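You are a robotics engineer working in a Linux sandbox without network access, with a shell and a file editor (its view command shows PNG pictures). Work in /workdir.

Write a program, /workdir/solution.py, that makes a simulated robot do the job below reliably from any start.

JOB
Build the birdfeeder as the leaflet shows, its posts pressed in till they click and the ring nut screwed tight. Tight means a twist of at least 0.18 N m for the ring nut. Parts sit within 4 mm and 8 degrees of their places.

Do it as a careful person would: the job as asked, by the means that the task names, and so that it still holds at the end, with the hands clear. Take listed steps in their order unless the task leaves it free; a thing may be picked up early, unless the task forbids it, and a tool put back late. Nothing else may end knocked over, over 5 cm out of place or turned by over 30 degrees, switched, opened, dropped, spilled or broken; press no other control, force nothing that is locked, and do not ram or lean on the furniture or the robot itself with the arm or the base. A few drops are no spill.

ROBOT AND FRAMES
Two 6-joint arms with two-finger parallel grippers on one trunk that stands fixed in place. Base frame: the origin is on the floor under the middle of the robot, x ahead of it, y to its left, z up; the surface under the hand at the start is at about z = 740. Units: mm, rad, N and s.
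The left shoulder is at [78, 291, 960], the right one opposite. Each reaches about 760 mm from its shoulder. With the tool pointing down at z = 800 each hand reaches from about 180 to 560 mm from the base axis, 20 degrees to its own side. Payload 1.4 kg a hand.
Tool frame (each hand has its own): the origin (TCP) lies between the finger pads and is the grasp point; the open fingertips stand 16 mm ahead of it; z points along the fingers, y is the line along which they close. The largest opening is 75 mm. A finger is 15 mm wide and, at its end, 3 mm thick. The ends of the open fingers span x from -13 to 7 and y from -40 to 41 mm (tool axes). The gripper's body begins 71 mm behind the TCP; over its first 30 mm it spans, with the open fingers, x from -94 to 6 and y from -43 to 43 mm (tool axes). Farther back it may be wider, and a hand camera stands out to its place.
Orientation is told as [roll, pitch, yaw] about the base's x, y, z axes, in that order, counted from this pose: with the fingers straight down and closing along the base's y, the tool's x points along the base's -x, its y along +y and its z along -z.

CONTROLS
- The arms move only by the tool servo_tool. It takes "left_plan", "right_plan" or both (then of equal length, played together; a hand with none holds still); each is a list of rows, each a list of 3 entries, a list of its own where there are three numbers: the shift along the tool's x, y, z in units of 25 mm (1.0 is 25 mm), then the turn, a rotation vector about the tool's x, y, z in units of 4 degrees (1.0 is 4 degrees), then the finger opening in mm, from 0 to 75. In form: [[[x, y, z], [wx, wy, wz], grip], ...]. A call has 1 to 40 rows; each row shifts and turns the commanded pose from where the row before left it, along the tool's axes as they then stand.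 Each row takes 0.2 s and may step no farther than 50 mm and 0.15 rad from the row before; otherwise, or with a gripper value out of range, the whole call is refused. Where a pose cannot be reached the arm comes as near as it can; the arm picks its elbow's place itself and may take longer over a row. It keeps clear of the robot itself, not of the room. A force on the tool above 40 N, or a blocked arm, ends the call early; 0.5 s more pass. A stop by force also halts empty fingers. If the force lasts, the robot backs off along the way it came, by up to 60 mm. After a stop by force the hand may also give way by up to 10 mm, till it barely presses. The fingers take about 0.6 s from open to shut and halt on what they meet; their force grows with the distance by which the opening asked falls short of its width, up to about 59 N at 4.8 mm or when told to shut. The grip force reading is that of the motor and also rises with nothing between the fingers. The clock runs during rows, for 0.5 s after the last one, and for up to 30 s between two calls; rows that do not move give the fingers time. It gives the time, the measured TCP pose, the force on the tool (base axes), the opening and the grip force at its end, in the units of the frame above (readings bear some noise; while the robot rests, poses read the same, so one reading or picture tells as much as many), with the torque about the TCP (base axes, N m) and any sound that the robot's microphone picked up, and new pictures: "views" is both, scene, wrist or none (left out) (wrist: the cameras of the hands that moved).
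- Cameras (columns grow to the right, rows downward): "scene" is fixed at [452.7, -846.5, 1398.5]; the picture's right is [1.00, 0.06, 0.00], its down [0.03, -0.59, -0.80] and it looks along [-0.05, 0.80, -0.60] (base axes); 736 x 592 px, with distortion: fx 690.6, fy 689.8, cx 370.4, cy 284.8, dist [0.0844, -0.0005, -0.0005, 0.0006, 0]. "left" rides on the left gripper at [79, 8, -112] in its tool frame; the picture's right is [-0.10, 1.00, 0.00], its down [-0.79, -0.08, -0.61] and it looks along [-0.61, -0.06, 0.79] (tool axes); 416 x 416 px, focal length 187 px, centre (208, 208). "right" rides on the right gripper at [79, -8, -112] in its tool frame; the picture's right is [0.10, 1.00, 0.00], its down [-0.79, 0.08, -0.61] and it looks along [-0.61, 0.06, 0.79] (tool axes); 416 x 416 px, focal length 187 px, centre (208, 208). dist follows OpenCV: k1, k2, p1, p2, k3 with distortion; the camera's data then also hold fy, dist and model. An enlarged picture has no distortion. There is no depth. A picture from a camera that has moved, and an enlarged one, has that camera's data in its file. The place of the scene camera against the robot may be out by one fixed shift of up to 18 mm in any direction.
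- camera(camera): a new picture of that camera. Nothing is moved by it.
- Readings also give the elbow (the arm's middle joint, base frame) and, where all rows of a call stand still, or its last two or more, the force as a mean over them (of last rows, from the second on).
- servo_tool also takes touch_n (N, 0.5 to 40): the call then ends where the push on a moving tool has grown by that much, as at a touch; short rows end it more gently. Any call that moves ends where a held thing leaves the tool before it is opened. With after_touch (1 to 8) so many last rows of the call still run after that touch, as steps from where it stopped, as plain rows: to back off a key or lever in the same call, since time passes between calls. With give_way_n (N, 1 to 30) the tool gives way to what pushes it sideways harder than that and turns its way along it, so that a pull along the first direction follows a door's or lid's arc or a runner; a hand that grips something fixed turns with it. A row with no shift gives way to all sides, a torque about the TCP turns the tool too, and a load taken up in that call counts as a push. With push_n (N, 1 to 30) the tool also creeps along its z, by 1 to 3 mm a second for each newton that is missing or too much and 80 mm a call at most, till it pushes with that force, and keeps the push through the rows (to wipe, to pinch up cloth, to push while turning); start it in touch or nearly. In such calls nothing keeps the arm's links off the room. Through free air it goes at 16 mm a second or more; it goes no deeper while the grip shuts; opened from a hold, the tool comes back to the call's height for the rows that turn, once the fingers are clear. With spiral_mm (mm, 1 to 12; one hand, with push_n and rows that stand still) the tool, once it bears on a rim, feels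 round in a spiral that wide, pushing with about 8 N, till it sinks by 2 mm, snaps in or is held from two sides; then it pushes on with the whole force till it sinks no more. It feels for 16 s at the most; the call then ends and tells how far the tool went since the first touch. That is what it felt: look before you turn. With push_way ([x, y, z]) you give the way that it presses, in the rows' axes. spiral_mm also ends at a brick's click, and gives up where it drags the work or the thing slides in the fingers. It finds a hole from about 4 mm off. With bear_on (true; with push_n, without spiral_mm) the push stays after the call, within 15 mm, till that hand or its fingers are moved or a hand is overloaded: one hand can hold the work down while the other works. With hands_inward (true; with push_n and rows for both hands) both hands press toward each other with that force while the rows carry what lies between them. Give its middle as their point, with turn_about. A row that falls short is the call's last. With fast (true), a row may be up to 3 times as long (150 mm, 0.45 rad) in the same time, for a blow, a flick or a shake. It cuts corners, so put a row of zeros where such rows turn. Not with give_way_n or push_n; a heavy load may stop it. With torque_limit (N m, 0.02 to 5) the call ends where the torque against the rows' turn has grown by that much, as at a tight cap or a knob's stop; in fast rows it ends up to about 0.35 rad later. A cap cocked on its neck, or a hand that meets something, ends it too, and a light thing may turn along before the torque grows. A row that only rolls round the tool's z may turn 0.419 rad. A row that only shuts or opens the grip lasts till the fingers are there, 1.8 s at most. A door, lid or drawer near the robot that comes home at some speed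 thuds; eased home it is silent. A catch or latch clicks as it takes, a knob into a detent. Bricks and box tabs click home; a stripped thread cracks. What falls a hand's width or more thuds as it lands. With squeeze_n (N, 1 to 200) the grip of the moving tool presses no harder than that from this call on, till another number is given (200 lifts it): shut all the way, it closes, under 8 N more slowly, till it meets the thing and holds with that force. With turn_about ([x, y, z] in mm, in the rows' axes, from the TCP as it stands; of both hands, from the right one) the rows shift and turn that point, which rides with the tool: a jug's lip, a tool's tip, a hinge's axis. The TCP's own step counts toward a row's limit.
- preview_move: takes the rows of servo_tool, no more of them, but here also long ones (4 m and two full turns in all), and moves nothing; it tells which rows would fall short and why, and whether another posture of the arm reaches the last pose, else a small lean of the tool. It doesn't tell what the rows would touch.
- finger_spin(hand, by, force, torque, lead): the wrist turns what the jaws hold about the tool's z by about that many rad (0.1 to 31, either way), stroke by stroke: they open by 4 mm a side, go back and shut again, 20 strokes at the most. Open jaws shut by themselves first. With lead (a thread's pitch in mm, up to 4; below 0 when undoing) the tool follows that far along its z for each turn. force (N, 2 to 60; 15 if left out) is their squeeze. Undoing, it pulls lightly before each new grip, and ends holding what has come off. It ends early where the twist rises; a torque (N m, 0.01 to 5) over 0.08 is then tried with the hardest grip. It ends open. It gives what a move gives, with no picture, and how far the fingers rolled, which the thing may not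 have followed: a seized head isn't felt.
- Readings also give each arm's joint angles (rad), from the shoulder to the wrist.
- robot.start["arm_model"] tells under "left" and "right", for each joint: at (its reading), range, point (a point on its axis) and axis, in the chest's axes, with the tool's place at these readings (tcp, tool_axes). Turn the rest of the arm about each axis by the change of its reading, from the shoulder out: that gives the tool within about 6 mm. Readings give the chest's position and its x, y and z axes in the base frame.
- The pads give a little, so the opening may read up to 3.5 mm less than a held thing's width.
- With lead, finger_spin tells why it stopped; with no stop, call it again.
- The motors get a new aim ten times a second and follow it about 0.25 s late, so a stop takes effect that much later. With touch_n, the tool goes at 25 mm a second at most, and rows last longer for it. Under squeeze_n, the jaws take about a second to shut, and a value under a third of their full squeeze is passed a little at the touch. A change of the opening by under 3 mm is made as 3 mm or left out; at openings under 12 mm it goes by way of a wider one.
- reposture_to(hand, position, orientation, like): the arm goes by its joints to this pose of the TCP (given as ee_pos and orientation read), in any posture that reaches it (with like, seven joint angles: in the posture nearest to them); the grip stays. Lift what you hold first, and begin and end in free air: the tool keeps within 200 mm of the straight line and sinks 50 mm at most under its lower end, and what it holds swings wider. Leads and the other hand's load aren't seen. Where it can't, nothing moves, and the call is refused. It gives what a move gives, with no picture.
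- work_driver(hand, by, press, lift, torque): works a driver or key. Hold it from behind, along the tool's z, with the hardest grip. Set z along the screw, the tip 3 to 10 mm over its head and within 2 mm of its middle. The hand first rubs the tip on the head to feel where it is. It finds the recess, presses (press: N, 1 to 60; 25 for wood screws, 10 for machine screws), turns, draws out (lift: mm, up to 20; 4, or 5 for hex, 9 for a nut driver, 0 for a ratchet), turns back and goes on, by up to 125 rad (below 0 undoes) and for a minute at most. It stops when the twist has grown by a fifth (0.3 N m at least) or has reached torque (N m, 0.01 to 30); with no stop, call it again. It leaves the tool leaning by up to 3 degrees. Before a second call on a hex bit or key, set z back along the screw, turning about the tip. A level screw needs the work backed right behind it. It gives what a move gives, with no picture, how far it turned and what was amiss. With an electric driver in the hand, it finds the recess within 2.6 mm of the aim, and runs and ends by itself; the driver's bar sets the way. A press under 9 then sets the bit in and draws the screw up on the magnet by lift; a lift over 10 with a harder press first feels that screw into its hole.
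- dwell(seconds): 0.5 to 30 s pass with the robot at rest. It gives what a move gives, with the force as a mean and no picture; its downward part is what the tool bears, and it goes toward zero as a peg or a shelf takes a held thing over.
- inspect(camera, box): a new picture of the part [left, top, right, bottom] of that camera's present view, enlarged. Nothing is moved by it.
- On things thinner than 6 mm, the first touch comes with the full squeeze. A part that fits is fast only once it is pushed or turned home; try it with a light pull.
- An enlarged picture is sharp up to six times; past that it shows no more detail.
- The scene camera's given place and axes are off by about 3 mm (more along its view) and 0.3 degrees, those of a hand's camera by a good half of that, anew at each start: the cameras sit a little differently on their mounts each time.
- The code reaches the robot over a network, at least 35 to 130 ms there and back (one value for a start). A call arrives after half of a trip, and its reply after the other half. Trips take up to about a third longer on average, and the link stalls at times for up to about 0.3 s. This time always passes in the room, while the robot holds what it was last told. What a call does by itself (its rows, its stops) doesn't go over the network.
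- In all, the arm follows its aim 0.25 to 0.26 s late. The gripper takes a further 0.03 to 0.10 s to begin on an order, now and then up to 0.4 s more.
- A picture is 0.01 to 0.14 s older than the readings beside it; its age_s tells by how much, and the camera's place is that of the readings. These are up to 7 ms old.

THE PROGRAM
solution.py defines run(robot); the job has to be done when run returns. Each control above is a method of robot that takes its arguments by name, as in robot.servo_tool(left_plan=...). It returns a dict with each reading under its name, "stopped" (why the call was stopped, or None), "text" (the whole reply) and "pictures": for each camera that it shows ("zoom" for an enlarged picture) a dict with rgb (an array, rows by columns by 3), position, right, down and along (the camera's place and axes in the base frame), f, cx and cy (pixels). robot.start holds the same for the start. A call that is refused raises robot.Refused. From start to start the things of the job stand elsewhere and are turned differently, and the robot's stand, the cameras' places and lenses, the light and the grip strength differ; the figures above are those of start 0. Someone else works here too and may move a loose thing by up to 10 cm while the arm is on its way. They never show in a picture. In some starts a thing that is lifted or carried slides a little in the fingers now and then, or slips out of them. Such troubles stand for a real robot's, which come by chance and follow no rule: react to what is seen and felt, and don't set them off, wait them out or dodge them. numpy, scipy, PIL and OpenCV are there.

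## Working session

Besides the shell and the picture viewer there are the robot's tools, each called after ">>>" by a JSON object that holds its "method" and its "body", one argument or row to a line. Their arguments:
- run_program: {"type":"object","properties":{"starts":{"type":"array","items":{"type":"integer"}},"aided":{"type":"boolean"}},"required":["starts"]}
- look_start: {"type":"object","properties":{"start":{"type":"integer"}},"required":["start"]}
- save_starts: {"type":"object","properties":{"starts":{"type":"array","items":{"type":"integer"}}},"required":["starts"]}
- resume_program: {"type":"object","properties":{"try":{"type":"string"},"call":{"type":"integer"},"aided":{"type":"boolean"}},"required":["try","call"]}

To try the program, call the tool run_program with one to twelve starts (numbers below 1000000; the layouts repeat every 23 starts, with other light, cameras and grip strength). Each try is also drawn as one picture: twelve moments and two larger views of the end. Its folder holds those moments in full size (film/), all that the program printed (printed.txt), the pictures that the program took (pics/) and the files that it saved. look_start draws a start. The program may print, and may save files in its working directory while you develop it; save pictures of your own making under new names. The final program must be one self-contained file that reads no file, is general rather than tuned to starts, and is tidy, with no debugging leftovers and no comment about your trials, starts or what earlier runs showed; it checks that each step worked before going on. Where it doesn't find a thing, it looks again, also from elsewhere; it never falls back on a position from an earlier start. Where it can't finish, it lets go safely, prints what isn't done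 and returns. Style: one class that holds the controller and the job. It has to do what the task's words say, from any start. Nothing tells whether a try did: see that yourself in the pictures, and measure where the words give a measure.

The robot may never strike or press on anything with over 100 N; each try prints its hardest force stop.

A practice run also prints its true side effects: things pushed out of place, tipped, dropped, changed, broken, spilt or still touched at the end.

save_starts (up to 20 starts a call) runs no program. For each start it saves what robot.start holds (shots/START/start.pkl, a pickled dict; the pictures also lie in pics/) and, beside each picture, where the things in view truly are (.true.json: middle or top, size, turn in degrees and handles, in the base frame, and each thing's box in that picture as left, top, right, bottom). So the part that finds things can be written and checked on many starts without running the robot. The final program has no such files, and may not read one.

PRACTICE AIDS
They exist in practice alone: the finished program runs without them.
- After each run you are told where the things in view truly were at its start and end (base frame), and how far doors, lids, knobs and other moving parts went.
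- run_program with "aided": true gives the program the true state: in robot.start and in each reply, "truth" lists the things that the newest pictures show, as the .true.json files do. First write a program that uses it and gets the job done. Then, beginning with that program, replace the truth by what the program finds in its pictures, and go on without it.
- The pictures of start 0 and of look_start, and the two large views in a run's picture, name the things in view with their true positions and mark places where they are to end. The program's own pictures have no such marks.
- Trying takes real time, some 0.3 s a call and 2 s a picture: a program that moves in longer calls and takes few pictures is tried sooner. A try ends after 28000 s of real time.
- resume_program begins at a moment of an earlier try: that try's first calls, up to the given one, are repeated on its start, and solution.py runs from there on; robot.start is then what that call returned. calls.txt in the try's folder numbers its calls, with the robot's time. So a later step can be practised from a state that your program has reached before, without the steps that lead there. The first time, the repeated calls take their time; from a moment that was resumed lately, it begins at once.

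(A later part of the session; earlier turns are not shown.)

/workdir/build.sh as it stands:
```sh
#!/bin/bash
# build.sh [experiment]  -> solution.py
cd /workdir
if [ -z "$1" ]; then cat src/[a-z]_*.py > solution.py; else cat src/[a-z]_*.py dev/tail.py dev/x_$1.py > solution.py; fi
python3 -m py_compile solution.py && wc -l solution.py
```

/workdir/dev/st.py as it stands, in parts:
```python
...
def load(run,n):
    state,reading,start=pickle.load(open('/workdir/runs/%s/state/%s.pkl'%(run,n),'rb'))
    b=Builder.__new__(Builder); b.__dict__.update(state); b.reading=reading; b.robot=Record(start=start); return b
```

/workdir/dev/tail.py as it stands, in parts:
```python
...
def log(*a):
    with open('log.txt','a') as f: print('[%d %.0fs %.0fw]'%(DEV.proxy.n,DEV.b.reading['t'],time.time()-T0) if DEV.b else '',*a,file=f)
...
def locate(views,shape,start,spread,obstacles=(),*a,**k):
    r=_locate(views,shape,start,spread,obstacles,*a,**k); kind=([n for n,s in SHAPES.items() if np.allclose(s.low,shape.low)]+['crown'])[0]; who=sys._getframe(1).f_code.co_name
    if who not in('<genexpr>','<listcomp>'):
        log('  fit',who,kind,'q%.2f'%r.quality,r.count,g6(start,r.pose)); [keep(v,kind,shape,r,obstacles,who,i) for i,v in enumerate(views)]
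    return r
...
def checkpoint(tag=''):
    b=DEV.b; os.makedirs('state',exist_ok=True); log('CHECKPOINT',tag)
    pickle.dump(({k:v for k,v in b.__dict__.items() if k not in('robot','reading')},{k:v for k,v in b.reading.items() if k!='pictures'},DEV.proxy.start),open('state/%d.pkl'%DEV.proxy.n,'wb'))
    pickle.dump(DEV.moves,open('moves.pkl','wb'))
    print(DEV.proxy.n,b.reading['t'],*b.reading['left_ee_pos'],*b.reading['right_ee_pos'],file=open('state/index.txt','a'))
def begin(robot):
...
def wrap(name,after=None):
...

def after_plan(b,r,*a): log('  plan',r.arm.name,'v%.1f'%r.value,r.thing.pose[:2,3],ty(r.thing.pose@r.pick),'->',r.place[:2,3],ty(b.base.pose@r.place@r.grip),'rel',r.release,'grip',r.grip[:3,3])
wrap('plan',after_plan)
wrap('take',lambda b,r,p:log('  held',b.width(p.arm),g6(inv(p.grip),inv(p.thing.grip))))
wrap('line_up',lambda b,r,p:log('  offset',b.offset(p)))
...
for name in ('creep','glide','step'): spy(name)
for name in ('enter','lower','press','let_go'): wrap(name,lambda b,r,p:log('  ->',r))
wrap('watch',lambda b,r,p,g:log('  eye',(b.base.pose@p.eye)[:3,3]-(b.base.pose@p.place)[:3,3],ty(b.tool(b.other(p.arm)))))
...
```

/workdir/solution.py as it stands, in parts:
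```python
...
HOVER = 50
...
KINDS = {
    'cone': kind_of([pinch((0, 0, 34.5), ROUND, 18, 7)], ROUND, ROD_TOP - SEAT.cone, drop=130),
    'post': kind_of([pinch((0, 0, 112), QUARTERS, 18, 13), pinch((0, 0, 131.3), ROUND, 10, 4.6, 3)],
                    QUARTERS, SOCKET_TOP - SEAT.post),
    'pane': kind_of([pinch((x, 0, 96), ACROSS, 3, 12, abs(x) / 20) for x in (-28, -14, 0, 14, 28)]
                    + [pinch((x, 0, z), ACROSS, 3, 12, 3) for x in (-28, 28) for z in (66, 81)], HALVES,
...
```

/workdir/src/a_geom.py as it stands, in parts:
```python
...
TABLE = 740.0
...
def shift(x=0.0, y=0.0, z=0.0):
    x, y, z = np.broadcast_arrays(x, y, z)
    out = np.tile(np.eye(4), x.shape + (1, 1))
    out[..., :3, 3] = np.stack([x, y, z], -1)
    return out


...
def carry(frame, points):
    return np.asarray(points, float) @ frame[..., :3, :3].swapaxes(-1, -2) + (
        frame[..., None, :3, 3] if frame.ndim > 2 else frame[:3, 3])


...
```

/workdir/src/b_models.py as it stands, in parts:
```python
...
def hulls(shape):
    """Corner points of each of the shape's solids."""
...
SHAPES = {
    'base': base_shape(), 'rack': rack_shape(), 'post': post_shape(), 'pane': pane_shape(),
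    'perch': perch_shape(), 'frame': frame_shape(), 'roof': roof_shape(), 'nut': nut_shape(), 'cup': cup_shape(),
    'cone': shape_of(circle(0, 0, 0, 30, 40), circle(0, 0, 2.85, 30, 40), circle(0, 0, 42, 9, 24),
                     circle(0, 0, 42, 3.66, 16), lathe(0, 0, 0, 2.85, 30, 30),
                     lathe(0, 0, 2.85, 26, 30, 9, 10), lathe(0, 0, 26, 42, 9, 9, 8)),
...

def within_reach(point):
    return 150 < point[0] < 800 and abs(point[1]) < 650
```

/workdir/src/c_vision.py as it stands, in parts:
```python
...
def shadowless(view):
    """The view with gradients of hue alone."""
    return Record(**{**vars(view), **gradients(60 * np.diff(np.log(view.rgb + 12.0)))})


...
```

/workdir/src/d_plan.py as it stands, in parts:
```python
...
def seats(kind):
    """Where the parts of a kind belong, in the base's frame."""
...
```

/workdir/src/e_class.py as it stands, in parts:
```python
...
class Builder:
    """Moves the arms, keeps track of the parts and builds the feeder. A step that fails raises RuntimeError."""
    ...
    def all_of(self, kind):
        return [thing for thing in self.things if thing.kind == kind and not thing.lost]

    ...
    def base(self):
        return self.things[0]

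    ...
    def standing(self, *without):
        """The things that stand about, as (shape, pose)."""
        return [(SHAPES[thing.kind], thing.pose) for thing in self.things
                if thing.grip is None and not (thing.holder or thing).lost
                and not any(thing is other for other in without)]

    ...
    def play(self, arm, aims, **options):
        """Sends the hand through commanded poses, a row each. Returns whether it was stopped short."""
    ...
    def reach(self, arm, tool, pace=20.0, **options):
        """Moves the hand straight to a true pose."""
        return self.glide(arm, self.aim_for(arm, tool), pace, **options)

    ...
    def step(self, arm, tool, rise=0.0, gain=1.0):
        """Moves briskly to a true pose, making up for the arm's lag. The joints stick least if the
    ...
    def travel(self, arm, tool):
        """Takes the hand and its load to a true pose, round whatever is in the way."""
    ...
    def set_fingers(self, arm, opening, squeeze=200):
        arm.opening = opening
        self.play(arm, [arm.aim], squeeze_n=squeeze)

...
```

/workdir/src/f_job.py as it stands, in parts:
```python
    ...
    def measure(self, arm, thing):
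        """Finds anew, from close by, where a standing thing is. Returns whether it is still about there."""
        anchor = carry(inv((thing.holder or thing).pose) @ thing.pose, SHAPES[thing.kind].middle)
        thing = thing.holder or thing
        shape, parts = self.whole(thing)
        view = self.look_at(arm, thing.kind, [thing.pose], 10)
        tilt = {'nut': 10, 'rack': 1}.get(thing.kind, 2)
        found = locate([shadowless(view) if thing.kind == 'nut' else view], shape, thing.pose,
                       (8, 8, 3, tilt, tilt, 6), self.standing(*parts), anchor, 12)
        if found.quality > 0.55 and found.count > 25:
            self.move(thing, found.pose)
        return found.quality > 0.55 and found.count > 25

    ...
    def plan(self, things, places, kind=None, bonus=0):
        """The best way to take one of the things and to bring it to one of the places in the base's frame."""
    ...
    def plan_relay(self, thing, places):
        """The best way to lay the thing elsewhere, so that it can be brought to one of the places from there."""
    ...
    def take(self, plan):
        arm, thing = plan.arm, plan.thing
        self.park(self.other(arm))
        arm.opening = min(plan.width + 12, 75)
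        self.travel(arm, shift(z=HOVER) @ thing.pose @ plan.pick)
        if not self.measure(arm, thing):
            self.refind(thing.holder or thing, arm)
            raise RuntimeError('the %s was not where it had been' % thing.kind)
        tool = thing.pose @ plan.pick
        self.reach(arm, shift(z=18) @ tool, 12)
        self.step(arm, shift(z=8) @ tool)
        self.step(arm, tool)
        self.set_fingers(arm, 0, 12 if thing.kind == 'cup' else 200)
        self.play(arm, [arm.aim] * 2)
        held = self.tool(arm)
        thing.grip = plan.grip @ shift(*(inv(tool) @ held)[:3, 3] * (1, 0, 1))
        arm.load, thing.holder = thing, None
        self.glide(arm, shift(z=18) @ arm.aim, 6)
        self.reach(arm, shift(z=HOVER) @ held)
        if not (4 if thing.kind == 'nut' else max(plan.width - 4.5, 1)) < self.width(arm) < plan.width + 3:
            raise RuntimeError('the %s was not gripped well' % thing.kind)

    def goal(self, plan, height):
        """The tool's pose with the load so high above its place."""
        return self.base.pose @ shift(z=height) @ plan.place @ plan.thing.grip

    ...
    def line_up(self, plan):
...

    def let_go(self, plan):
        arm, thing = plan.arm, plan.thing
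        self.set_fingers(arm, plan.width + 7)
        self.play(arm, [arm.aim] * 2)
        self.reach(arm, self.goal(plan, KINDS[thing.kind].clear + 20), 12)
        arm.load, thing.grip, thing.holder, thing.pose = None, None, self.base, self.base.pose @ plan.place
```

```bash
cd /workdir && cat src/c_vision.py
```

```text
# ---------------------------------------------------------------- pictures

PICTURE = 416
NEAR, FAR = (6, 4, 3, 2, 2, 1.5), (12, 8, 6, 4, 3, 2, 2, 1.5)


def gradients(image):
    smooth = cv2.GaussianBlur(image.astype(np.float32), (0, 0), 0.8)
    return dict(dx=cv2.Scharr(smooth, -1, 1, 0) / 32, dy=cv2.Scharr(smooth, -1, 0, 1) / 32)


def view_of(picture, camera, balls):
    """A picture with its gradients, the camera's pose, and the hand's balls that may hide things."""
    return Record(rgb=picture['rgb'], f=picture['f'], centre=np.array([picture['cx'], picture['cy']]) - 0.5,
                  camera=camera, balls=balls[(balls[:, :3] - camera[:3, 3]) @ camera[:3, 2] > balls[:, 3] + 15],
                  **gradients(picture['rgb']))


def shadowless(view):
    """The view with gradients of hue alone."""
    return Record(**{**vars(view), **gradients(60 * np.diff(np.log(view.rgb + 12.0)))})


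def pixels(view, points):
    local = carry(inv(view.camera), points)
    return local[..., :2] / np.maximum(local[..., 2:], 1e-3) * view.f + view.centre


def at_height(view, spots, height):
    rays = np.c_[(np.atleast_2d(spots) - view.centre) / view.f, np.ones(np.size(spots) // 2)] @ view.camera[:3, :3].T
    return view.camera[:3, 3] + rays * (height - view.camera[2, 3]) / np.minimum(rays[:, 2:], -1e-3)


def outline(shape, eye):
    """Points and directions of the shape's edges and contours, as seen from eye."""
    points, along, radius, core = np.split(shape.edges, (3, 6, 7), axis=1)
    out = unit(np.cross(along, points - eye))
    out = radius * out + core * np.sign(out.round(3))
    bars = radius[:, 0] > 0
    x, y, z, r, slope, side = shape.flanks.T
    ratio = (r + slope * (eye[2] - z)) / np.maximum(np.hypot(eye[0] - x, eye[1] - y), 1e-6)
    angle = np.arctan2(eye[1] - y, eye[0] - x) + side * np.arccos(np.clip(ratio, -1, 1))
    rim = np.c_[x + r * cos(angle), y + r * sin(angle), z]
    up = unit(np.c_[slope * cos(angle), slope * sin(angle), np.ones(len(z))]) * (np.abs(ratio) < 1)[:, None]
    return np.vstack([points + out, (points - out)[bars], rim]), np.vstack([along, along[bars], up])


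def hidden(shape, eye, points, grow=-0.15):
    """Which points the shape's solids hide from eye."""
    rays = points - eye
    rays[np.abs(rays) < 1e-9] = 1e-9
    middle, half = shape.blocks[:, None, :3], shape.blocks[:, None, 3:] + grow
    a, b = (middle - half - eye) / rays, (middle + half - eye) / rays
    enter, leave = np.minimum(a, b).max(2), np.maximum(a, b).min(2)
    out = ((enter < leave) & (enter < 1) & (leave > 0)).any(0)
    for x, y, foot, top, r, slope in shape.lathes:
        a, b = (foot - grow - eye[2]) / rays[:, 2], (top + grow - eye[2]) / rays[:, 2]
        enter, leave = np.maximum(np.minimum(a, b), 0), np.minimum(np.maximum(a, b), 1)
        off, r, growth = eye[:2] - (x, y), r + grow + slope * (eye[2] - foot), slope * rays[:, 2]
        a, b = (rays[:, :2] ** 2).sum(1) - growth ** 2, rays[:, :2] @ off - r * growth
        t = np.array([enter, leave, np.clip(-b / np.where(np.abs(a) < 1e-9, 1e-9, a), enter, leave)])
        out |= (enter < leave) & (((a * t + 2 * b) * t).min(0) + off @ off < r * r)
    return out


def in_sight(view, points, obstacles):
    eye = view.camera[:3, 3]
    spots = pixels(view, points)
    seen = (spots > 3).all(1) & (spots < np.array(view.rgb.shape[1::-1]) - 4).all(1)
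    seen &= (points - eye) @ view.camera[:3, 2] > 20
    rays, centres = unit(points - eye), view.balls[:, :3] - eye
    reach = np.minimum(rays @ centres.T, norm(points - eye, axis=1)[:, None])
    seen &= ((centres ** 2).sum(1) - reach * (2 * rays @ centres.T - reach) > (view.balls[:, 3] + 0.7) ** 2).all(1)
    for shape, where in obstacles:
        back = inv(where)
        seen[seen] = ~hidden(shape, carry(back, eye), carry(back, points[seen]), 0.3)
    return seen


def samples(view, shape, where, obstacles=()):
    """The shape's visible edge points: in its own frame, in the picture, and their normals there."""
    eye = carry(inv(where), view.camera[:3, 3])
    points, along = outline(shape, eye)
    seen = ~hidden(shape, eye, points) & (norm(np.cross(along, unit(points - eye)), axis=1) > 0.2)
    seen[seen] = in_sight(view, carry(where, points[seen]), obstacles)
    points, along = points[seen], along[seen]
    spots = pixels(view, carry(where, points))
    along = unit(pixels(view, carry(where, points + 0.1 * along)) - spots)
    return points, spots, along[:, ::-1] * (-1, 1)


def edge_strength(view, spots, normals, taps=(0,)):
    """The colour gradient across edges, at several spots for each normal."""
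    maps = [(spots + tap * normals[:, None, ::-1] * (1, -1)).astype(np.float32) for tap in taps]
    dx, dy = (sum(cv2.remap(d, m, None, cv2.INTER_LINEAR) for m in maps) for d in (view.dx, view.dy))
    nx, ny = normals.T.astype(np.float32)[:, :, None, None]
    return np.maximum(norm(dx * nx + dy * ny, axis=2) - norm(dx * ny - dy * nx, axis=2), 0) / len(taps)


def nearest_edges(view, spots, normals, reach):
    """How far along its normal each spot has an edge, and a weight for it."""
    steps = np.arange(-reach - 1, reach + 1.01, 0.5)
    g = edge_strength(view, spots[:, None] + steps[:, None] * normals[:, None], normals, (-1.5, 0, 1.5))
    middle = g[:, 2:-2]
    peak = (middle >= g[:, 1:-3]) & (middle > g[:, 3:-1]) & (middle >= g[:, :-4]) & (middle >= g[:, 4:])
    score = peak * middle / (middle + 8) * np.exp(-(steps[2:-2] / reach) ** 2)
    k, rows = score.argmax(1) + 2, np.arange(len(spots))
    a, b, c = g[rows, k - 2], g[rows, k], g[rows, k + 2]
    offset = steps[k] + np.clip(0.5 * (a - c) / np.minimum(a - 2 * b + c, -1e-6), -0.5, 0.5)
    return offset, (score.max(1) > 0) * b * b / (b * b + 16)


def best_slide(view, spots, normals, reach):
    """The shift in the picture that lays the spots on edges best, and how well."""
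    pick = np.linspace(0, len(spots) - 1, min(len(spots), 150)).astype(int)
    steps = np.linspace(-reach, reach, 2 * int(min(reach / 1.5, 20)) + 1)
    grid = np.stack(np.meshgrid(steps, steps), -1).reshape(-1, 2)
    g = edge_strength(view, spots[pick, None] + grid, normals[pick])
    score = (g / (g + 6)).mean(0) * np.exp(-0.15 * (grid ** 2).sum(1) / reach ** 2)
    return grid[score.argmax()], score.max()


def fit(views, shape, start, spread, obstacles=(), search=0, anchor=None, reaches=NEAR, where=None):
    """Fits the shape's pose to the edges in the views.

    spread is how far its anchor point is expected to lie from start: mm along and degrees about
    the outer axes. The result's quality is the share of the edge points in view that were found.
    """
    anchor = shape.middle if anchor is None else anchor
    prior = np.diag(np.r_[spread[:3], radians(spread[3:])] ** -2.0)
    where, first = start if where is None else where, carry(start, anchor)
    for reach in reaches:
        found = []
        for view in views:
            points, spots, normals = samples(view, shape, where, obstacles)
            if len(points) > 5:
                spots = spots + (best_slide(view, spots, normals, search)[0] if search else 0)
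                offset, weight = nearest_edges(view, spots, normals, reach)
                found.append((view, points, spots + offset[:, None] * normals, normals, weight))
        if not found:
            return Record(pose=start, quality=0.0, count=0, information=prior)
        for scale in (0.6 * reach + search, 0.45 * reach, 0.3 * reach, 0.3 * reach):
            pivot = carry(where, anchor)
            information, good = prior.copy(), []
            pull = -prior @ np.r_[pivot - first, turn_of(where @ inv(start))]
            for view, points, targets, normals, weight in found:
                world = carry(where, points)
                local = carry(inv(view.camera), world)
                flat = local[:, :2] / local[:, 2:]
                miss = ((targets - flat * view.f - view.centre) * normals).sum(1)
                slope = np.c_[normals, -(normals * flat).sum(1)] * view.f / local[:, 2:] @ view.camera[:3, :3].T
                slope = np.c_[slope, np.cross(world - pivot, slope)]
                trust = weight / (1 + (miss / scale) ** 2) ** 2
                information += slope.T @ (slope * trust[:, None])
                pull += slope.T @ (trust * miss)
                good += list((np.abs(miss) < 1.2) & (weight > 0.2))
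            where = nudged(where, np.linalg.solve(information, pull), pivot)
        search = 0
    return Record(pose=where, quality=np.mean(good), count=sum(good), information=information)


def locate(views, shape, start, spread, obstacles, anchor, slide, enough=0.8, plane=(0, 1)):
    """Fits from beginnings up to slide mm off along two outer axes, till a fit is good enough."""
    scale = views[0].f / norm(views[0].camera[:3, 3] - carry(start, anchor))
    best = fit(views, shape, start, spread, obstacles, slide * scale, anchor, FAR)
    count = int(np.clip((slide * scale / 9) ** 2, 4, 36))
    for k in range(count):
        if best.quality > enough:
            break
        step = np.zeros(3)
        step[list(plane)] = np.array([cos(2.4 * k), sin(2.4 * k)]) * slide * np.sqrt(k / count)
        found = fit(views, shape, start, spread, obstacles, min(3 * scale, 12), anchor, FAR, shift(*step) @ start)
        best = max(best, found, key=lambda result: result.count * result.quality)
    return best


CALIBRATION_SPREAD = np.r_[[12] * 3, [0.7] * 2, 0.8, 1, 1, [2.5] * 3, 0.1, 0.15, 0.5, [0.4] * 3, radians([0.2] * 3)]


def level(where):
    return shift(*where[:2, 3], TABLE) @ about(2, yaw_of(where))


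def calibration(side, mount, sightings):
    """The arm model and camera mount that explain the sightings, and each sighting's miss in mm.

    A sighting holds the joint readings, the pose of a landmark on the table as the camera saw it
    there, the landmark's number, and how many mm it may be out.
    """
    reads, seen, marks, spreads = (np.array(column) for column in zip(*sightings))
    marks = np.unique(marks, return_inverse=True)[1]
    as_read = links(arm_model(side), reads)[3]
    first = (as_read @ mount @ seen)[np.unique(marks, return_index=True)[1]]

    def unpacked(values):
        return arm_model(side, values), nudged(mount, values[14:20], np.zeros(3))

    def misses(values):
        model, camera = unpacked(values)
        x, y, yaw = values[20:].reshape(-1, 3)[marks].T
        tools, where = links(model, reads)[3], shift(x, y, TABLE) @ about(2, yaw)
        error = where @ inv(tools @ camera @ seen)
        middle = (tools[..., 3] + where[..., 3])[..., None] / 2
        return np.c_[(error @ middle - middle)[:, :3, 0], turn_of(error) * 200], (tools - as_read)[:, :3, 3].mean(0)

    def costs(values):
        miss, drift = misses(values)
        return np.r_[(miss / spreads[:, None]).ravel(), drift / 4, values[:20] / CALIBRATION_SPREAD]

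    start = np.r_[np.zeros(20), np.ravel([(*where[:2, 3], yaw_of(where)) for where in first])]
    values = least_squares(costs, start, method='lm').x
    return *unpacked(values), np.abs(misses(values)[0]).max(1)


def tints(view):
    """Per pixel: the logarithms of red over green, green over blue, and green; and whether the table may show."""
    size = len(view.rgb)
    x, y, _ = at_height(view, np.indices((size, size))[::-1].reshape(2, -1).T, TABLE).T.reshape(3, size, size)
    free = np.ones((size, size), np.uint8)
    depth = (view.balls[:, :3] - view.camera[:3, 3]) @ view.camera[:3, 2]
    for spot, radius, far in zip(pixels(view, view.balls[:, :3]), view.balls[:, 3], depth):
        cv2.circle(free, tuple(int(c) for c in spot), int(1.15 * (radius + 3) * view.f / far), 0, -1)
    red, green, blue = np.moveaxis(np.log(cv2.GaussianBlur(view.rgb.astype(np.float32), (0, 0), 0.7) + 6), 2, 0)
    return np.dstack([red - green, green - blue, green]), (free > 0) & (x > 100) & (x < 950) & (np.abs(y) < 750)


def table_tint(view):
    tint, free = tints(view)
    table = tint[free]
    table = table[table[:, 2] >= np.median(table[:, 2])]
    return np.median(table[table[:, 1] <= np.percentile(table[:, 1], 70), :2], axis=0)


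def colours(view, table):
    """Masks of the parts' colours, judged against the table's tint, and of where the table may show."""
    tint, free = tints(view)
    a, b, green = np.moveaxis(tint - (*table, 0), 2, 0)
    width = int(60 * view.f / max(view.camera[2, 3] - TABLE, 100)) | 1
    shade = green - cv2.morphologyEx(green, cv2.MORPH_CLOSE, np.ones((width, width), np.uint8))
    verdant, wood = a < -0.15, (a > 0.18) & (a < 0.55) & (b > 0.05) & (b < 0.55)
    amber = (a > 0.2) & (a < 0.7) & (b > 0.3)
    masks = dict(base=wood | verdant | amber, frame=wood, post=wood, pane=amber, rack=wood | amber, roof=verdant,
                 perch=verdant, cup=binary_fill_holes(a > 0.48),
                 cone=(b > 0.45) & (a > 0) & (a < 0.33) & (b > 2.5 * a),
                 nut=(a > -0.08) & (a < 0.45) & (b > 1.2 * a) & (b - 0.3 * shade > 0.22) & (b > 0.03),
                 washer=(shade < -0.5) & (np.abs(a) < 0.15) & (b < 0.06))
    return {kind: mask & free for kind, mask in masks.items()}, free


def silhouette(view, solids, where, border):
    """The outline of the solids filled in, with a margin round it, and its corner in the picture."""
    polygons = [pixels(view, carry(where, corners)).clip(-400, 800) for corners in solids]
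    every = np.vstack(polygons)
    corner = np.floor(every.min(0)).astype(int) - border
    canvas = np.zeros((np.ceil(every.max(0)).astype(int) + border + 1 - corner)[::-1], np.uint8)
    for polygon in polygons:
        cv2.fillConvexPoly(canvas, cv2.convexHull(np.round((polygon - corner) * 8).astype(np.int32)), 1, 8, 3)
    return canvas, corner


def likeness(view, mask, free, solids, where, reach):
    """Slides the solids' silhouette over the mask. Returns the best score and the pose there."""
    inside, corner = silhouette(view, solids, where, 6)
    around = cv2.dilate(inside, np.ones((11, 11), np.uint8)) - cv2.dilate(inside, np.ones((3, 3), np.uint8))
    size = (inside.shape[1] + 2 * reach, inside.shape[0] + 2 * reach)
    cut = np.array([[1, 0, reach - corner[0]], [0, 1, reach - corner[1]]], float)
    mask, free = (cv2.warpAffine(image, cut, size) for image in (mask, free))
    inside, around = (np.float32(image / max(image.sum(), 1)) for image in (inside, around))
    score = (cv2.matchTemplate(mask, 1.3 * inside - around, cv2.TM_CCORR)
             - 0.3 * cv2.matchTemplate(free, inside, cv2.TM_CCORR))
    _, best, _, spot = cv2.minMaxLoc(score)
    middle = carry(where, np.vstack(solids).mean(0))
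    return best, shift(*(at_height(view, pixels(view, middle) + spot - reach, middle[2])[0] - middle)) @ where


def guesses(view, mask, free, solids, attitudes):
    """For each patch of the mask, the poses on the table that would explain it, the best first."""
    corners = np.vstack(solids)
    size = np.ptp(corners, axis=0).max()
    count, _, stats, centres = cv2.connectedComponentsWithStats(
        cv2.morphologyEx(mask.astype(np.uint8), cv2.MORPH_CLOSE, np.ones((3, 3), np.uint8)))
    out = []
    for (_, _, width, height, area), centre in zip(stats[1:], centres[1:]):
        scale = view.f / ((at_height(view, centre, TABLE)[0] - view.camera[:3, 3]) @ view.camera[:3, 2])
        if area < 12 or not 0.5 < max(width, height) / (size * scale) < 5:
            continue
        shrink = min(1.0, 48 / (size * scale))
        small = Record(camera=view.camera, f=view.f * shrink, centre=(view.centre + 0.5) * shrink - 0.5)
        images = [cv2.resize(np.float32(image), None, fx=shrink, fy=shrink, interpolation=cv2.INTER_AREA)
                  for image in (mask, free)]
        options = []
        for family in attitudes:
            tries = []
            for attitude in family:
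                middle = carry(attitude, corners.mean(0)) + (0, 0, TABLE)
                where = shift(*(at_height(view, centre, middle[2])[0] - middle)) @ shift(z=TABLE) @ attitude
                for reach in (int(max(width, height) * shrink / 2) + 4, 5, 2):
                    score, where = likeness(small, *images, solids, where, reach)
                tries.append(Record(score=score, pose=where))
            options.append(max(tries, key=lambda option: option.score))
        out.append(sorted(options, key=lambda option: -option.score))
    return sorted(out, key=lambda options: -options[0].score)
```

```bash
cd /workdir && python3 - <<'EOF'
import re
p='src/f_job.py'; s=open(p).read()
s=s.replace('''    def let_go(self, plan):
        arm, thing = plan.arm, plan.thing
        self.set_fingers(arm, plan.width + 7)
        self.play(arm, [arm.aim] * 2)
        self.reach(arm, self.goal(plan, KINDS[thing.kind].clear + 20), 12)
        arm.load, thing.grip, thing.holder, thing.pose = None, None, self.base, self.base.pose @ plan.place
''','''    def let_go(self, plan, holder):
        arm, thing = plan.arm, plan.thing
        away = self.goal(plan, KINDS[thing.kind].clear + 20 if holder else HOVER)
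        self.set_fingers(arm, plan.width + 7)
        self.play(arm, [arm.aim] * 2)
        arm.load, thing.grip, thing.holder, thing.pose = None, None, holder, self.base.pose @ plan.place
        self.reach(arm, away, 12)

    def set_down(self, plan):
        """Lays the load on the table."""
        self.travel(plan.arm, self.goal(plan, HOVER))
        self.reach(plan.arm, self.goal(plan, 14), 12)
        self.step(plan.arm, self.goal(plan, 6))
        self.step(plan.arm, self.goal(plan, 0))
        self.let_go(plan, None)
''')
open(p,'w').write(s)
p='dev/tail.py'; s=open(p).read()
s=s.replace("def after_plan(b,r,*a): log(","def after_plan(b,r,*a):\n    if r.value==-np.inf: return log('  no plan')\n    log(")
s=s.replace("for name in ('enter','lower','press','let_go'): wrap(name,lambda b,r,p:log('  ->',r))","for name in ('enter','lower','press','let_go','set_down'): wrap(name,lambda b,r,*p:log('  ->',r))")
open(p,'w').write(s)
EOF
cat > dev/x_nut.py <<'EOF'
def run(robot):
    b,resumed=begin(robot)
    try:
        Builder.refind=lambda *a: 1/0
        nut=b.all_of('nut')[0]; places=seats('nut')[0]@KINDS['nut'].turns
        p=b.p=b.plan([nut],places,'nut')
        if p.value==-np.inf:
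            p=b.p=b.plan_relay(nut,places); b.take(p); b.set_down(p); checkpoint('relaid')
            p=b.p=b.plan([nut],places,'nut')
        b.take(p); checkpoint('taken'); b.line_up(p); checkpoint('lined nut')
    except Exception: log(traceback.format_exc()); print('EXC'); checkpoint('exc')
EOF
./build.sh nut; cat sl.sh sv.py
```

```text
1655 solution.py
#!/bin/bash
# short log
cut -c1-190 runs/$1/log.txt | grep -v "fit_feeder\|measure_load $\|-> None\|CHECKPOINT lined\|line_up $\|offset\|watch  $\|take $\|plan  $\|^  \|lower $\|let_go $\|enter $\|step<\|fit measure_load" | sed 's/ lag.*//; s/ [0-9]*w\]/]/; s/  */ /g'
# sv.py pattern [scale] : raw + overlay montage of saved fits
exec(open('/workdir/dev/off.py').read())
V=[v for p in sys.argv[1:] for v in saved(p)]; ims=[]
for v in V[:12]:
    sh=SHAPES.get(v.kind,CROWN); s=2 if len(V)<3 else 1.3 if len(V)<7 else 1
    im=draw(v,[(sh,v.pose)],s,[(SHAPES[k],w) for k,w in getattr(v,'obstacles',[]) if k in SHAPES]); cv2.putText(im,v.file.split('/')[-1][:-4]+' %.2f'%v.quality,(3,12),0,0.42,(0,255,0)); ims.append(im)
    if len(V)==1: ims.append(cv2.resize(v.rgb[...,::-1],None,fx=s,fy=s,interpolation=cv2.INTER_CUBIC))
c=min(len(ims),2 if len(V)<3 else 3 if len(V)<7 else 4); ims+=[ims[0]*0]*(-len(ims)%c)
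cv2.imwrite('pics/a.png',np.vstack([np.hstack(ims[i:i+c]) for i in range(0,len(ims),c)]))
```

>>> {"method": "resume_program", "body": {
  "try": "036_start0",
  "call": 749
}}

```text
start 0: the program ran to its end; ended at 1119 s after 26 calls; force stops 0; side effects: none; picture: runs/037_start0/film.png
truly, at the start (base frame, mm): birdfeeder base middle [435.0, 100.0, 851.0], turned -90.0 degrees; seed cone middle [310.0, 356.0, 761.0], turned 91.0 degrees; amber pane middle [468.0, -137.0, 798.0], turned -91.0 degrees; bird perch middle [251.0, -178.0, 761.0], turned -146.0 degrees; amber pane middle [467.0, -261.0, 798.0], turned -91.0 degrees; bird perch middle [589.0, 35.0, 761.0], turned -104.0 degrees; amber pane middle [416.0, -137.0, 798.0], turned -91.0 degrees; bird perch middle [252.0, 0.0, 761.0], turned -43.0 degrees; amber pane middle [415.0, -261.0, 798.0], turned -91.0 degrees; bird perch middle [654.0, -365.0, 761.0], turned -112.0 degrees; jelly cup middle [609.0, 178.0, 753.0], turned 144.0 degrees; jelly cup middle [259.0, 202.0, 753.0], turned -123.0 degrees; top frame middle [291.0, 491.0, 746.0], turned -169.0 degrees; birdfeeder roof middle [606.0, 424.0, 773.0], turned -77.0 degrees; roof washer middle [252.0, 98.0, 742.0], turned 177.0 degrees; corner post middle [526.0, -95.0, 812.0], turned -91.0 degrees
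truly, at the end (base frame, mm): birdfeeder base middle [439.0, 101.0, 851.0], turned -91.0 degrees; seed cone middle [439.0, 101.0, 769.0], turned 166.0 degrees; amber pane middle [440.0, 146.0, 818.0], turned 0.0 degrees; bird perch middle [547.0, 100.0, 769.0], turned -91.0 degrees; bird perch middle [439.0, -6.0, 769.0], turned 179.0 degrees; amber pane middle [484.0, 100.0, 818.0], turned -91.0 degrees; bird perch middle [441.0, 208.0, 769.0], turned -1.0 degrees; amber pane middle [438.0, 56.0, 818.0], turned 179.0 degrees; bird perch middle [332.0, 102.0, 769.0], turned -91.0 degrees; jelly cup middle [362.0, 180.0, 761.0], turned 102.0 degrees; jelly cup middle [360.0, 24.0, 761.0], turned -171.0 degrees; top frame middle [440.0, 100.0, 880.0], turned -91.0 degrees; birdfeeder roof middle [439.0, 100.0, 913.0], turned -91.0 degrees; roof washer middle [439.0, 100.0, 949.0], turned -139.0 degrees; corner post middle [485.0, 145.0, 816.0], turned 179.0 degrees; corner post middle [484.0, 55.0, 816.0], turned -1.0 degrees
EXC
```

```bash
cd /workdir && cut -c1-200 runs/037_start0/log.txt | tail -40; ls runs/037_start0/v
```

```text
[749 1079s 80w] resumed 036_start0 749 1078.6 [array([-0.1, -0.2,  0. ]), array([0. , 0. , 0.3])]
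[749 1079s 80w] plan   nut
[749 1079s 80w]   no plan
[749 1079s 80w] plan  
[749 1079s 80w]   plan left v22.2 [429.49 367.27] 16/11/0 -> [-203.86  -82.74] 106/12/0 rel 0.0 grip [-0.95 10.87 24.52]
[749 1079s 80w] take 
[752 1088s 88w]   fit measure nut q0.68 79 [ 0.3   0.49  1.61  3.08  1.25 -2.15]
[759 1097s 94w]   held 28.3 [-0.52  0.   -1.26  0.    0.    0.  ]
[759 1097s 94w] set_down 
[761 1102s 99w]     glide<reach [ 2.97  0.85 14.98] rot [-0.39 -0.14 -0.57] F [1.1, -0.5, 2.1] lag [-1.07  2.82 -0.76] w 28.3
[762 1102s 100w]     step<set_down [ 1.05 -0.65  5.07] rot [ 0.01  0.1  -0.23] F [-3.6, 0.2, 1.3] lag [-0.56  3.78  0.15] w 28.3
[763 1103s 101w]     step<set_down [-0.26 -0.5   1.31] rot [-0.23  0.26  0.09] F [-2.1, -1.8, 3.6] lag [-0.05  3.54 -1.15] w 28.3
[763 1103s 101w] let_go  
[766 1107s 103w]   -> None
[766 1107s 103w]   -> None
[766 1107s 103w] CHECKPOINT relaid
[766 1107s 103w] plan   nut
[766 1107s 103w]   plan left v8.3 [365.3  305.49] 106/-24/0 -> [0. 0.] 33/75/-1 rel 8.5 grip [-0.95 11.87 30.37]
[766 1107s 103w] take 
[768 1110s 106w]   fit measure nut q0.70 81 [ 0.45 -1.99  1.69  4.7   3.32  0.64]
[775 1119s 113w] take RAISED the nut was not gripped well
[775 1119s 113w] Traceback (most recent call last):
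  File "solution.py", line 1654, in run
    b.take(p); checkpoint('taken'); b.line_up(p); checkpoint('lined nut')
    ~~~~~~^^^
  File "solution.py", line 1603, in g
    try: r=f(self,*a,**k)
           ~^^^^^^^^^^^^^
  File "solution.py", line 1454, in take
    raise RuntimeError('the %s was not gripped well' % thing.kind)
RuntimeError: the nut was not gripped well

[775 1119s 113w] CHECKPOINT exc
0752_measure_nut_0.jpg
0752_measure_nut_0.pkl
0768_measure_nut_0.jpg
0768_measure_nut_0.pkl
```

```bash
cd /workdir && python3 sv.py '037_start0/v/*' && python3 - <<'EOF'
import pickle
M=pickle.load(open('/workdir/runs/037_start0/moves.pkl','rb'))
for m in M[-9:]: print(m['n'],m['r']['left_ee_pos'],m['r']['left_width'],m['r']['left_finger_force'],m['r']['left_contact_force'],m['r'].get('heard'),m['r'].get('stopped'))
EOF
ls runs/037_start0/film | tail -3
```

```text
766 [351.5, 326.7, 805.0] 35.2 0.0 [-1.3, -0.6, -1.2] None None
767 [353.7, 328.3, 805.9] 40.2 0.0 [-3.0, -2.2, 1.0] None None
769 [353.5, 324.6, 780.4] 40.2 0.1 [0.7, 0.5, 1.6] None None
770 [352.1, 328.1, 767.7] 40.2 0.2 [-0.7, -1.1, 0.3] None None
771 [351.5, 329.8, 760.8] 40.2 0.1 [0.0, -0.2, 2.1] None None
772 [352.4, 329.1, 761.6] 0.0 41.7 [-0.7, 0.1, 2.4] None None
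773 [352.4, 329.1, 761.6] 0.0 41.4 [0.4, -0.3, 2.4] None None
774 [352.2, 330.4, 778.2] 0.0 41.8 [0.5, -0.7, -2.5] None None
775 [353.9, 327.4, 809.3] 0.0 41.9 [0.8, 0.9, -1.8] None None
09_1112s.png
10_1119s.png
11_1119s.png
```

View /workdir/pics/a.png

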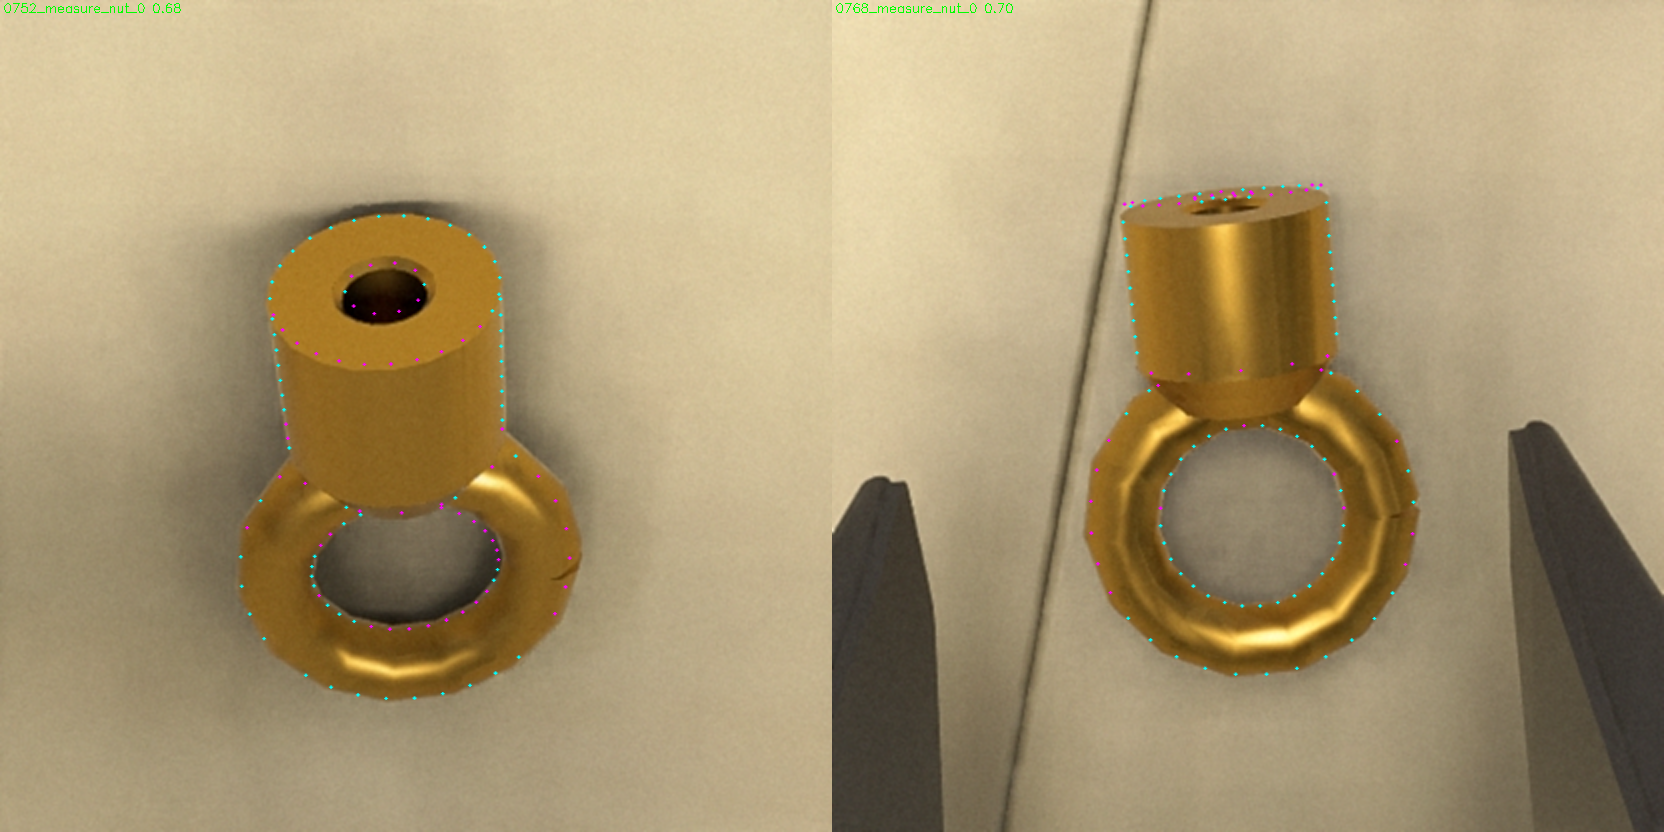

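```bash
cd /workdir && python3 - <<'EOF'
p='src/f_job.py'; s=open(p).read()
s=s.replace('''        found = locate([shadowless(view) if thing.kind == 'nut' else view], shape, thing.pose,
                       (8, 8, 3, tilt, tilt, 6), self.standing(*parts), anchor, 12)
''','''        found = locate([shadowless(view) if thing.kind == 'nut' else view], shape, rested(thing.kind, thing.pose),
                       (8, 8, 1 if thing.kind == 'nut' else 3, tilt, tilt, 6), self.standing(*parts), anchor, 12)
''')
s=s.replace('''        tool = thing.pose @ plan.pick
        self.reach(arm, shift(z=18) @ tool, 12)
        self.step(arm, shift(z=8) @ tool)
        self.step(arm, tool)
''','''        tool = thing.pose @ plan.pick
        lowest = carry(tool, [(7, 0, 16), (-6, 0, 16)])[:, 2].min() - TABLE
        self.reach(arm, shift(z=18) @ tool, 12)
        self.step(arm, shift(z=8) @ tool)
        self.step(arm, shift(z=-1 - lowest) @ tool if thing.kind in ('washer', 'nut') and lowest < 4 else tool)
''')
open(p,'w').write(s)
p='src/b_models.py'; s=open(p).read()
s=s.replace('''def within_reach(point):''','''def rested(kind, where):
    """The pose raised or lowered till the thing rests on the table."""
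    return shift(z=TABLE - carry(where, np.vstack(hulls(SHAPES[kind])))[:, 2].min()) @ where


def within_reach(point):''')
open(p,'w').write(s)
EOF
./build.sh nut
```

```text
1661 solution.py
```

>>> {"method": "resume_program", "body": {
  "try": "037_start0",
  "call": 766
}}

```text
start 0: the program ran to its end; ended at 1133 s after 19 calls; force stops 0; side effects: birds nut is still touched; picture: runs/038_start0/film.png
truly, at the start (base frame, mm): birdfeeder base middle [435.0, 100.0, 851.0], turned -90.0 degrees; seed cone middle [310.0, 356.0, 761.0], turned 91.0 degrees; amber pane middle [468.0, -137.0, 798.0], turned -91.0 degrees; bird perch middle [251.0, -178.0, 761.0], turned -146.0 degrees; amber pane middle [467.0, -261.0, 798.0], turned -91.0 degrees; bird perch middle [589.0, 35.0, 761.0], turned -104.0 degrees; amber pane middle [416.0, -137.0, 798.0], turned -91.0 degrees; bird perch middle [252.0, 0.0, 761.0], turned -43.0 degrees; amber pane middle [415.0, -261.0, 798.0], turned -91.0 degrees; bird perch middle [654.0, -365.0, 761.0], turned -112.0 degrees; jelly cup middle [609.0, 178.0, 753.0], turned 144.0 degrees; jelly cup middle [259.0, 202.0, 753.0], turned -123.0 degrees; top frame middle [291.0, 491.0, 746.0], turned -169.0 degrees; birdfeeder roof middle [606.0, 424.0, 773.0], turned -77.0 degrees; roof washer middle [252.0, 98.0, 742.0], turned 177.0 degrees; corner post middle [526.0, -95.0, 812.0], turned -91.0 degrees
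truly, at the end (base frame, mm): birdfeeder base middle [439.0, 101.0, 851.0], turned -91.0 degrees; seed cone middle [439.0, 101.0, 769.0], turned 166.0 degrees; bird perch middle [547.0, 100.0, 769.0], turned -91.0 degrees; bird perch middle [439.0, -6.0, 769.0], turned 179.0 degrees; bird perch middle [441.0, 208.0, 769.0], turned -1.0 degrees; amber pane middle [438.0, 56.0, 818.0], turned 179.0 degrees; bird perch middle [332.0, 102.0, 769.0], turned -91.0 degrees; jelly cup middle [362.0, 180.0, 761.0], turned 102.0 degrees; jelly cup middle [360.0, 24.0, 761.0], turned -171.0 degrees; birdfeeder roof middle [439.0, 100.0, 913.0], turned -91.0 degrees; roof washer middle [439.0, 100.0, 949.0], turned -139.0 degrees; corner post middle [484.0, 55.0, 816.0], turned -1.0 degrees; corner post middle [394.0, 56.0, 816.0], turned -89.0 degrees; ring nut middle [440.0, 102.0, 994.0], turned 121.0 degrees; leaflet middle [796.0, 79.0, 873.0], turned -77.0 degrees; parts holder middle [420.0, -199.0, 749.0], turned -91.0 degrees
```

```bash
cd /workdir && cut -c1-200 runs/038_start0/log.txt | tail -32; python3 sv.py '038_start0/v/*grip*' '038_start0/v/*feeder*'
```

```text
[766 1107s 21w] resumed 037_start0 766 1107.2 [array([ 0.2,  0.1, -0.1]), array([ 0. ,  0. , -0.1])]
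[766 1107s 21w] plan   nut
[766 1107s 21w]   plan left v8.3 [365.3  305.49] 106/-24/0 -> [0. 0.] 33/75/-1 rel 8.5 grip [-0.95 11.87 30.37]
[766 1107s 21w] take 
[768 1110s 24w]   fit measure nut q0.65 75 [ 0.47 -1.76 -1.73  7.04  3.85  1.09]
[775 1119s 30w]   held 28.5 [ 0.07  0.   -2.91  0.   -0.   -0.  ]
[775 1119s 30w] CHECKPOINT taken
[775 1119s 30w] line_up 
[777 1125s 36w]   fit fit_feeder crown q0.81 54 [ 3.08 -3.34 -0.52 -1.01 -0.81  0.61]
[777 1125s 37w] watch  
[779 1129s 41w]   fit fit_feeder crown q0.89 116 [-9.9   5.18  0.77  1.17  0.66  0.45]
[779 1129s 41w]   eye [  43.31 -235.53  119.02] 65/49/0
[779 1129s 41w] measure_load 
[780 1129s 42w]   fit fit_feeder crown q0.67 39 [-0.19 -0.22  0.28  0.01  0.01  0.  ]
[781 1129s 43w]   fit fit_feeder crown q0.91 70 [-0.13 -0.33  0.27  0.13  0.05 -0.01]
[781 1129s 43w]   fit fit_grip nut q0.61 98 [-1.25 -0.   -1.31 -0.1   4.29  0.29]
[781 1129s 43w]   fit fit_grip nut q0.59 96 [-4.6   0.44  3.   -0.14 -2.14  1.15]
[781 1129s 43w]   fit fit_grip nut q0.61 97 [ 2.   -0.02 -5.53 -0.14 13.88  0.29]
[781 1129s 43w]   fit fit_grip nut q0.67 109 [-5.86  0.4   8.26  0.1  -9.64  1.03]
[781 1129s 43w]   seen True [ 3.64 -2.54 30.65] rot [-4.5  10.54 -1.61] F [-0.1, 0.6, 0.3] lag [1.63 2.26 2.27] w 28.5
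[782 1132s 45w]     glide<step [ 0.74  0.82 28.19] rot [ 0.21 -0.1  -0.11] F [-0.1, 4.4, -0.3] lag [-0.18  3.23  1.57] w 28.5
[783 1133s 46w]     step<line_up [ 0.3   0.8  22.25] rot [ 0.13 -0.1  -0.05] F [-0.1, -1.0, 1.8] lag [-0.18  2.93 -0.53] w 28.5
[783 1133s 46w] measure_load 
[784 1133s 47w]   fit fit_feeder crown q0.70 28 [-0.57 -0.67 -1.19 -0.01 -0.   -0.  ]
[785 1133s 48w]   fit fit_feeder crown q0.89 68 [-0.18 -0.1  -0.06  0.06  0.03  0.02]
[785 1133s 48w]   fit fit_grip nut q0.66 105 [-0.11 -0.22  0.29 -0.31 -0.29  0.72]
[785 1133s 48w]   seen True [ 0.07  1.84 21.53] rot [0.97 0.19 0.3 ] F [-0.1, -1.0, 1.8] lag [-0.28  3.39  1.37] w 28.5
[785 1133s 48w]   offset [ 0.07  1.84 21.53]
[785 1133s 48w] CHECKPOINT lined nut
```

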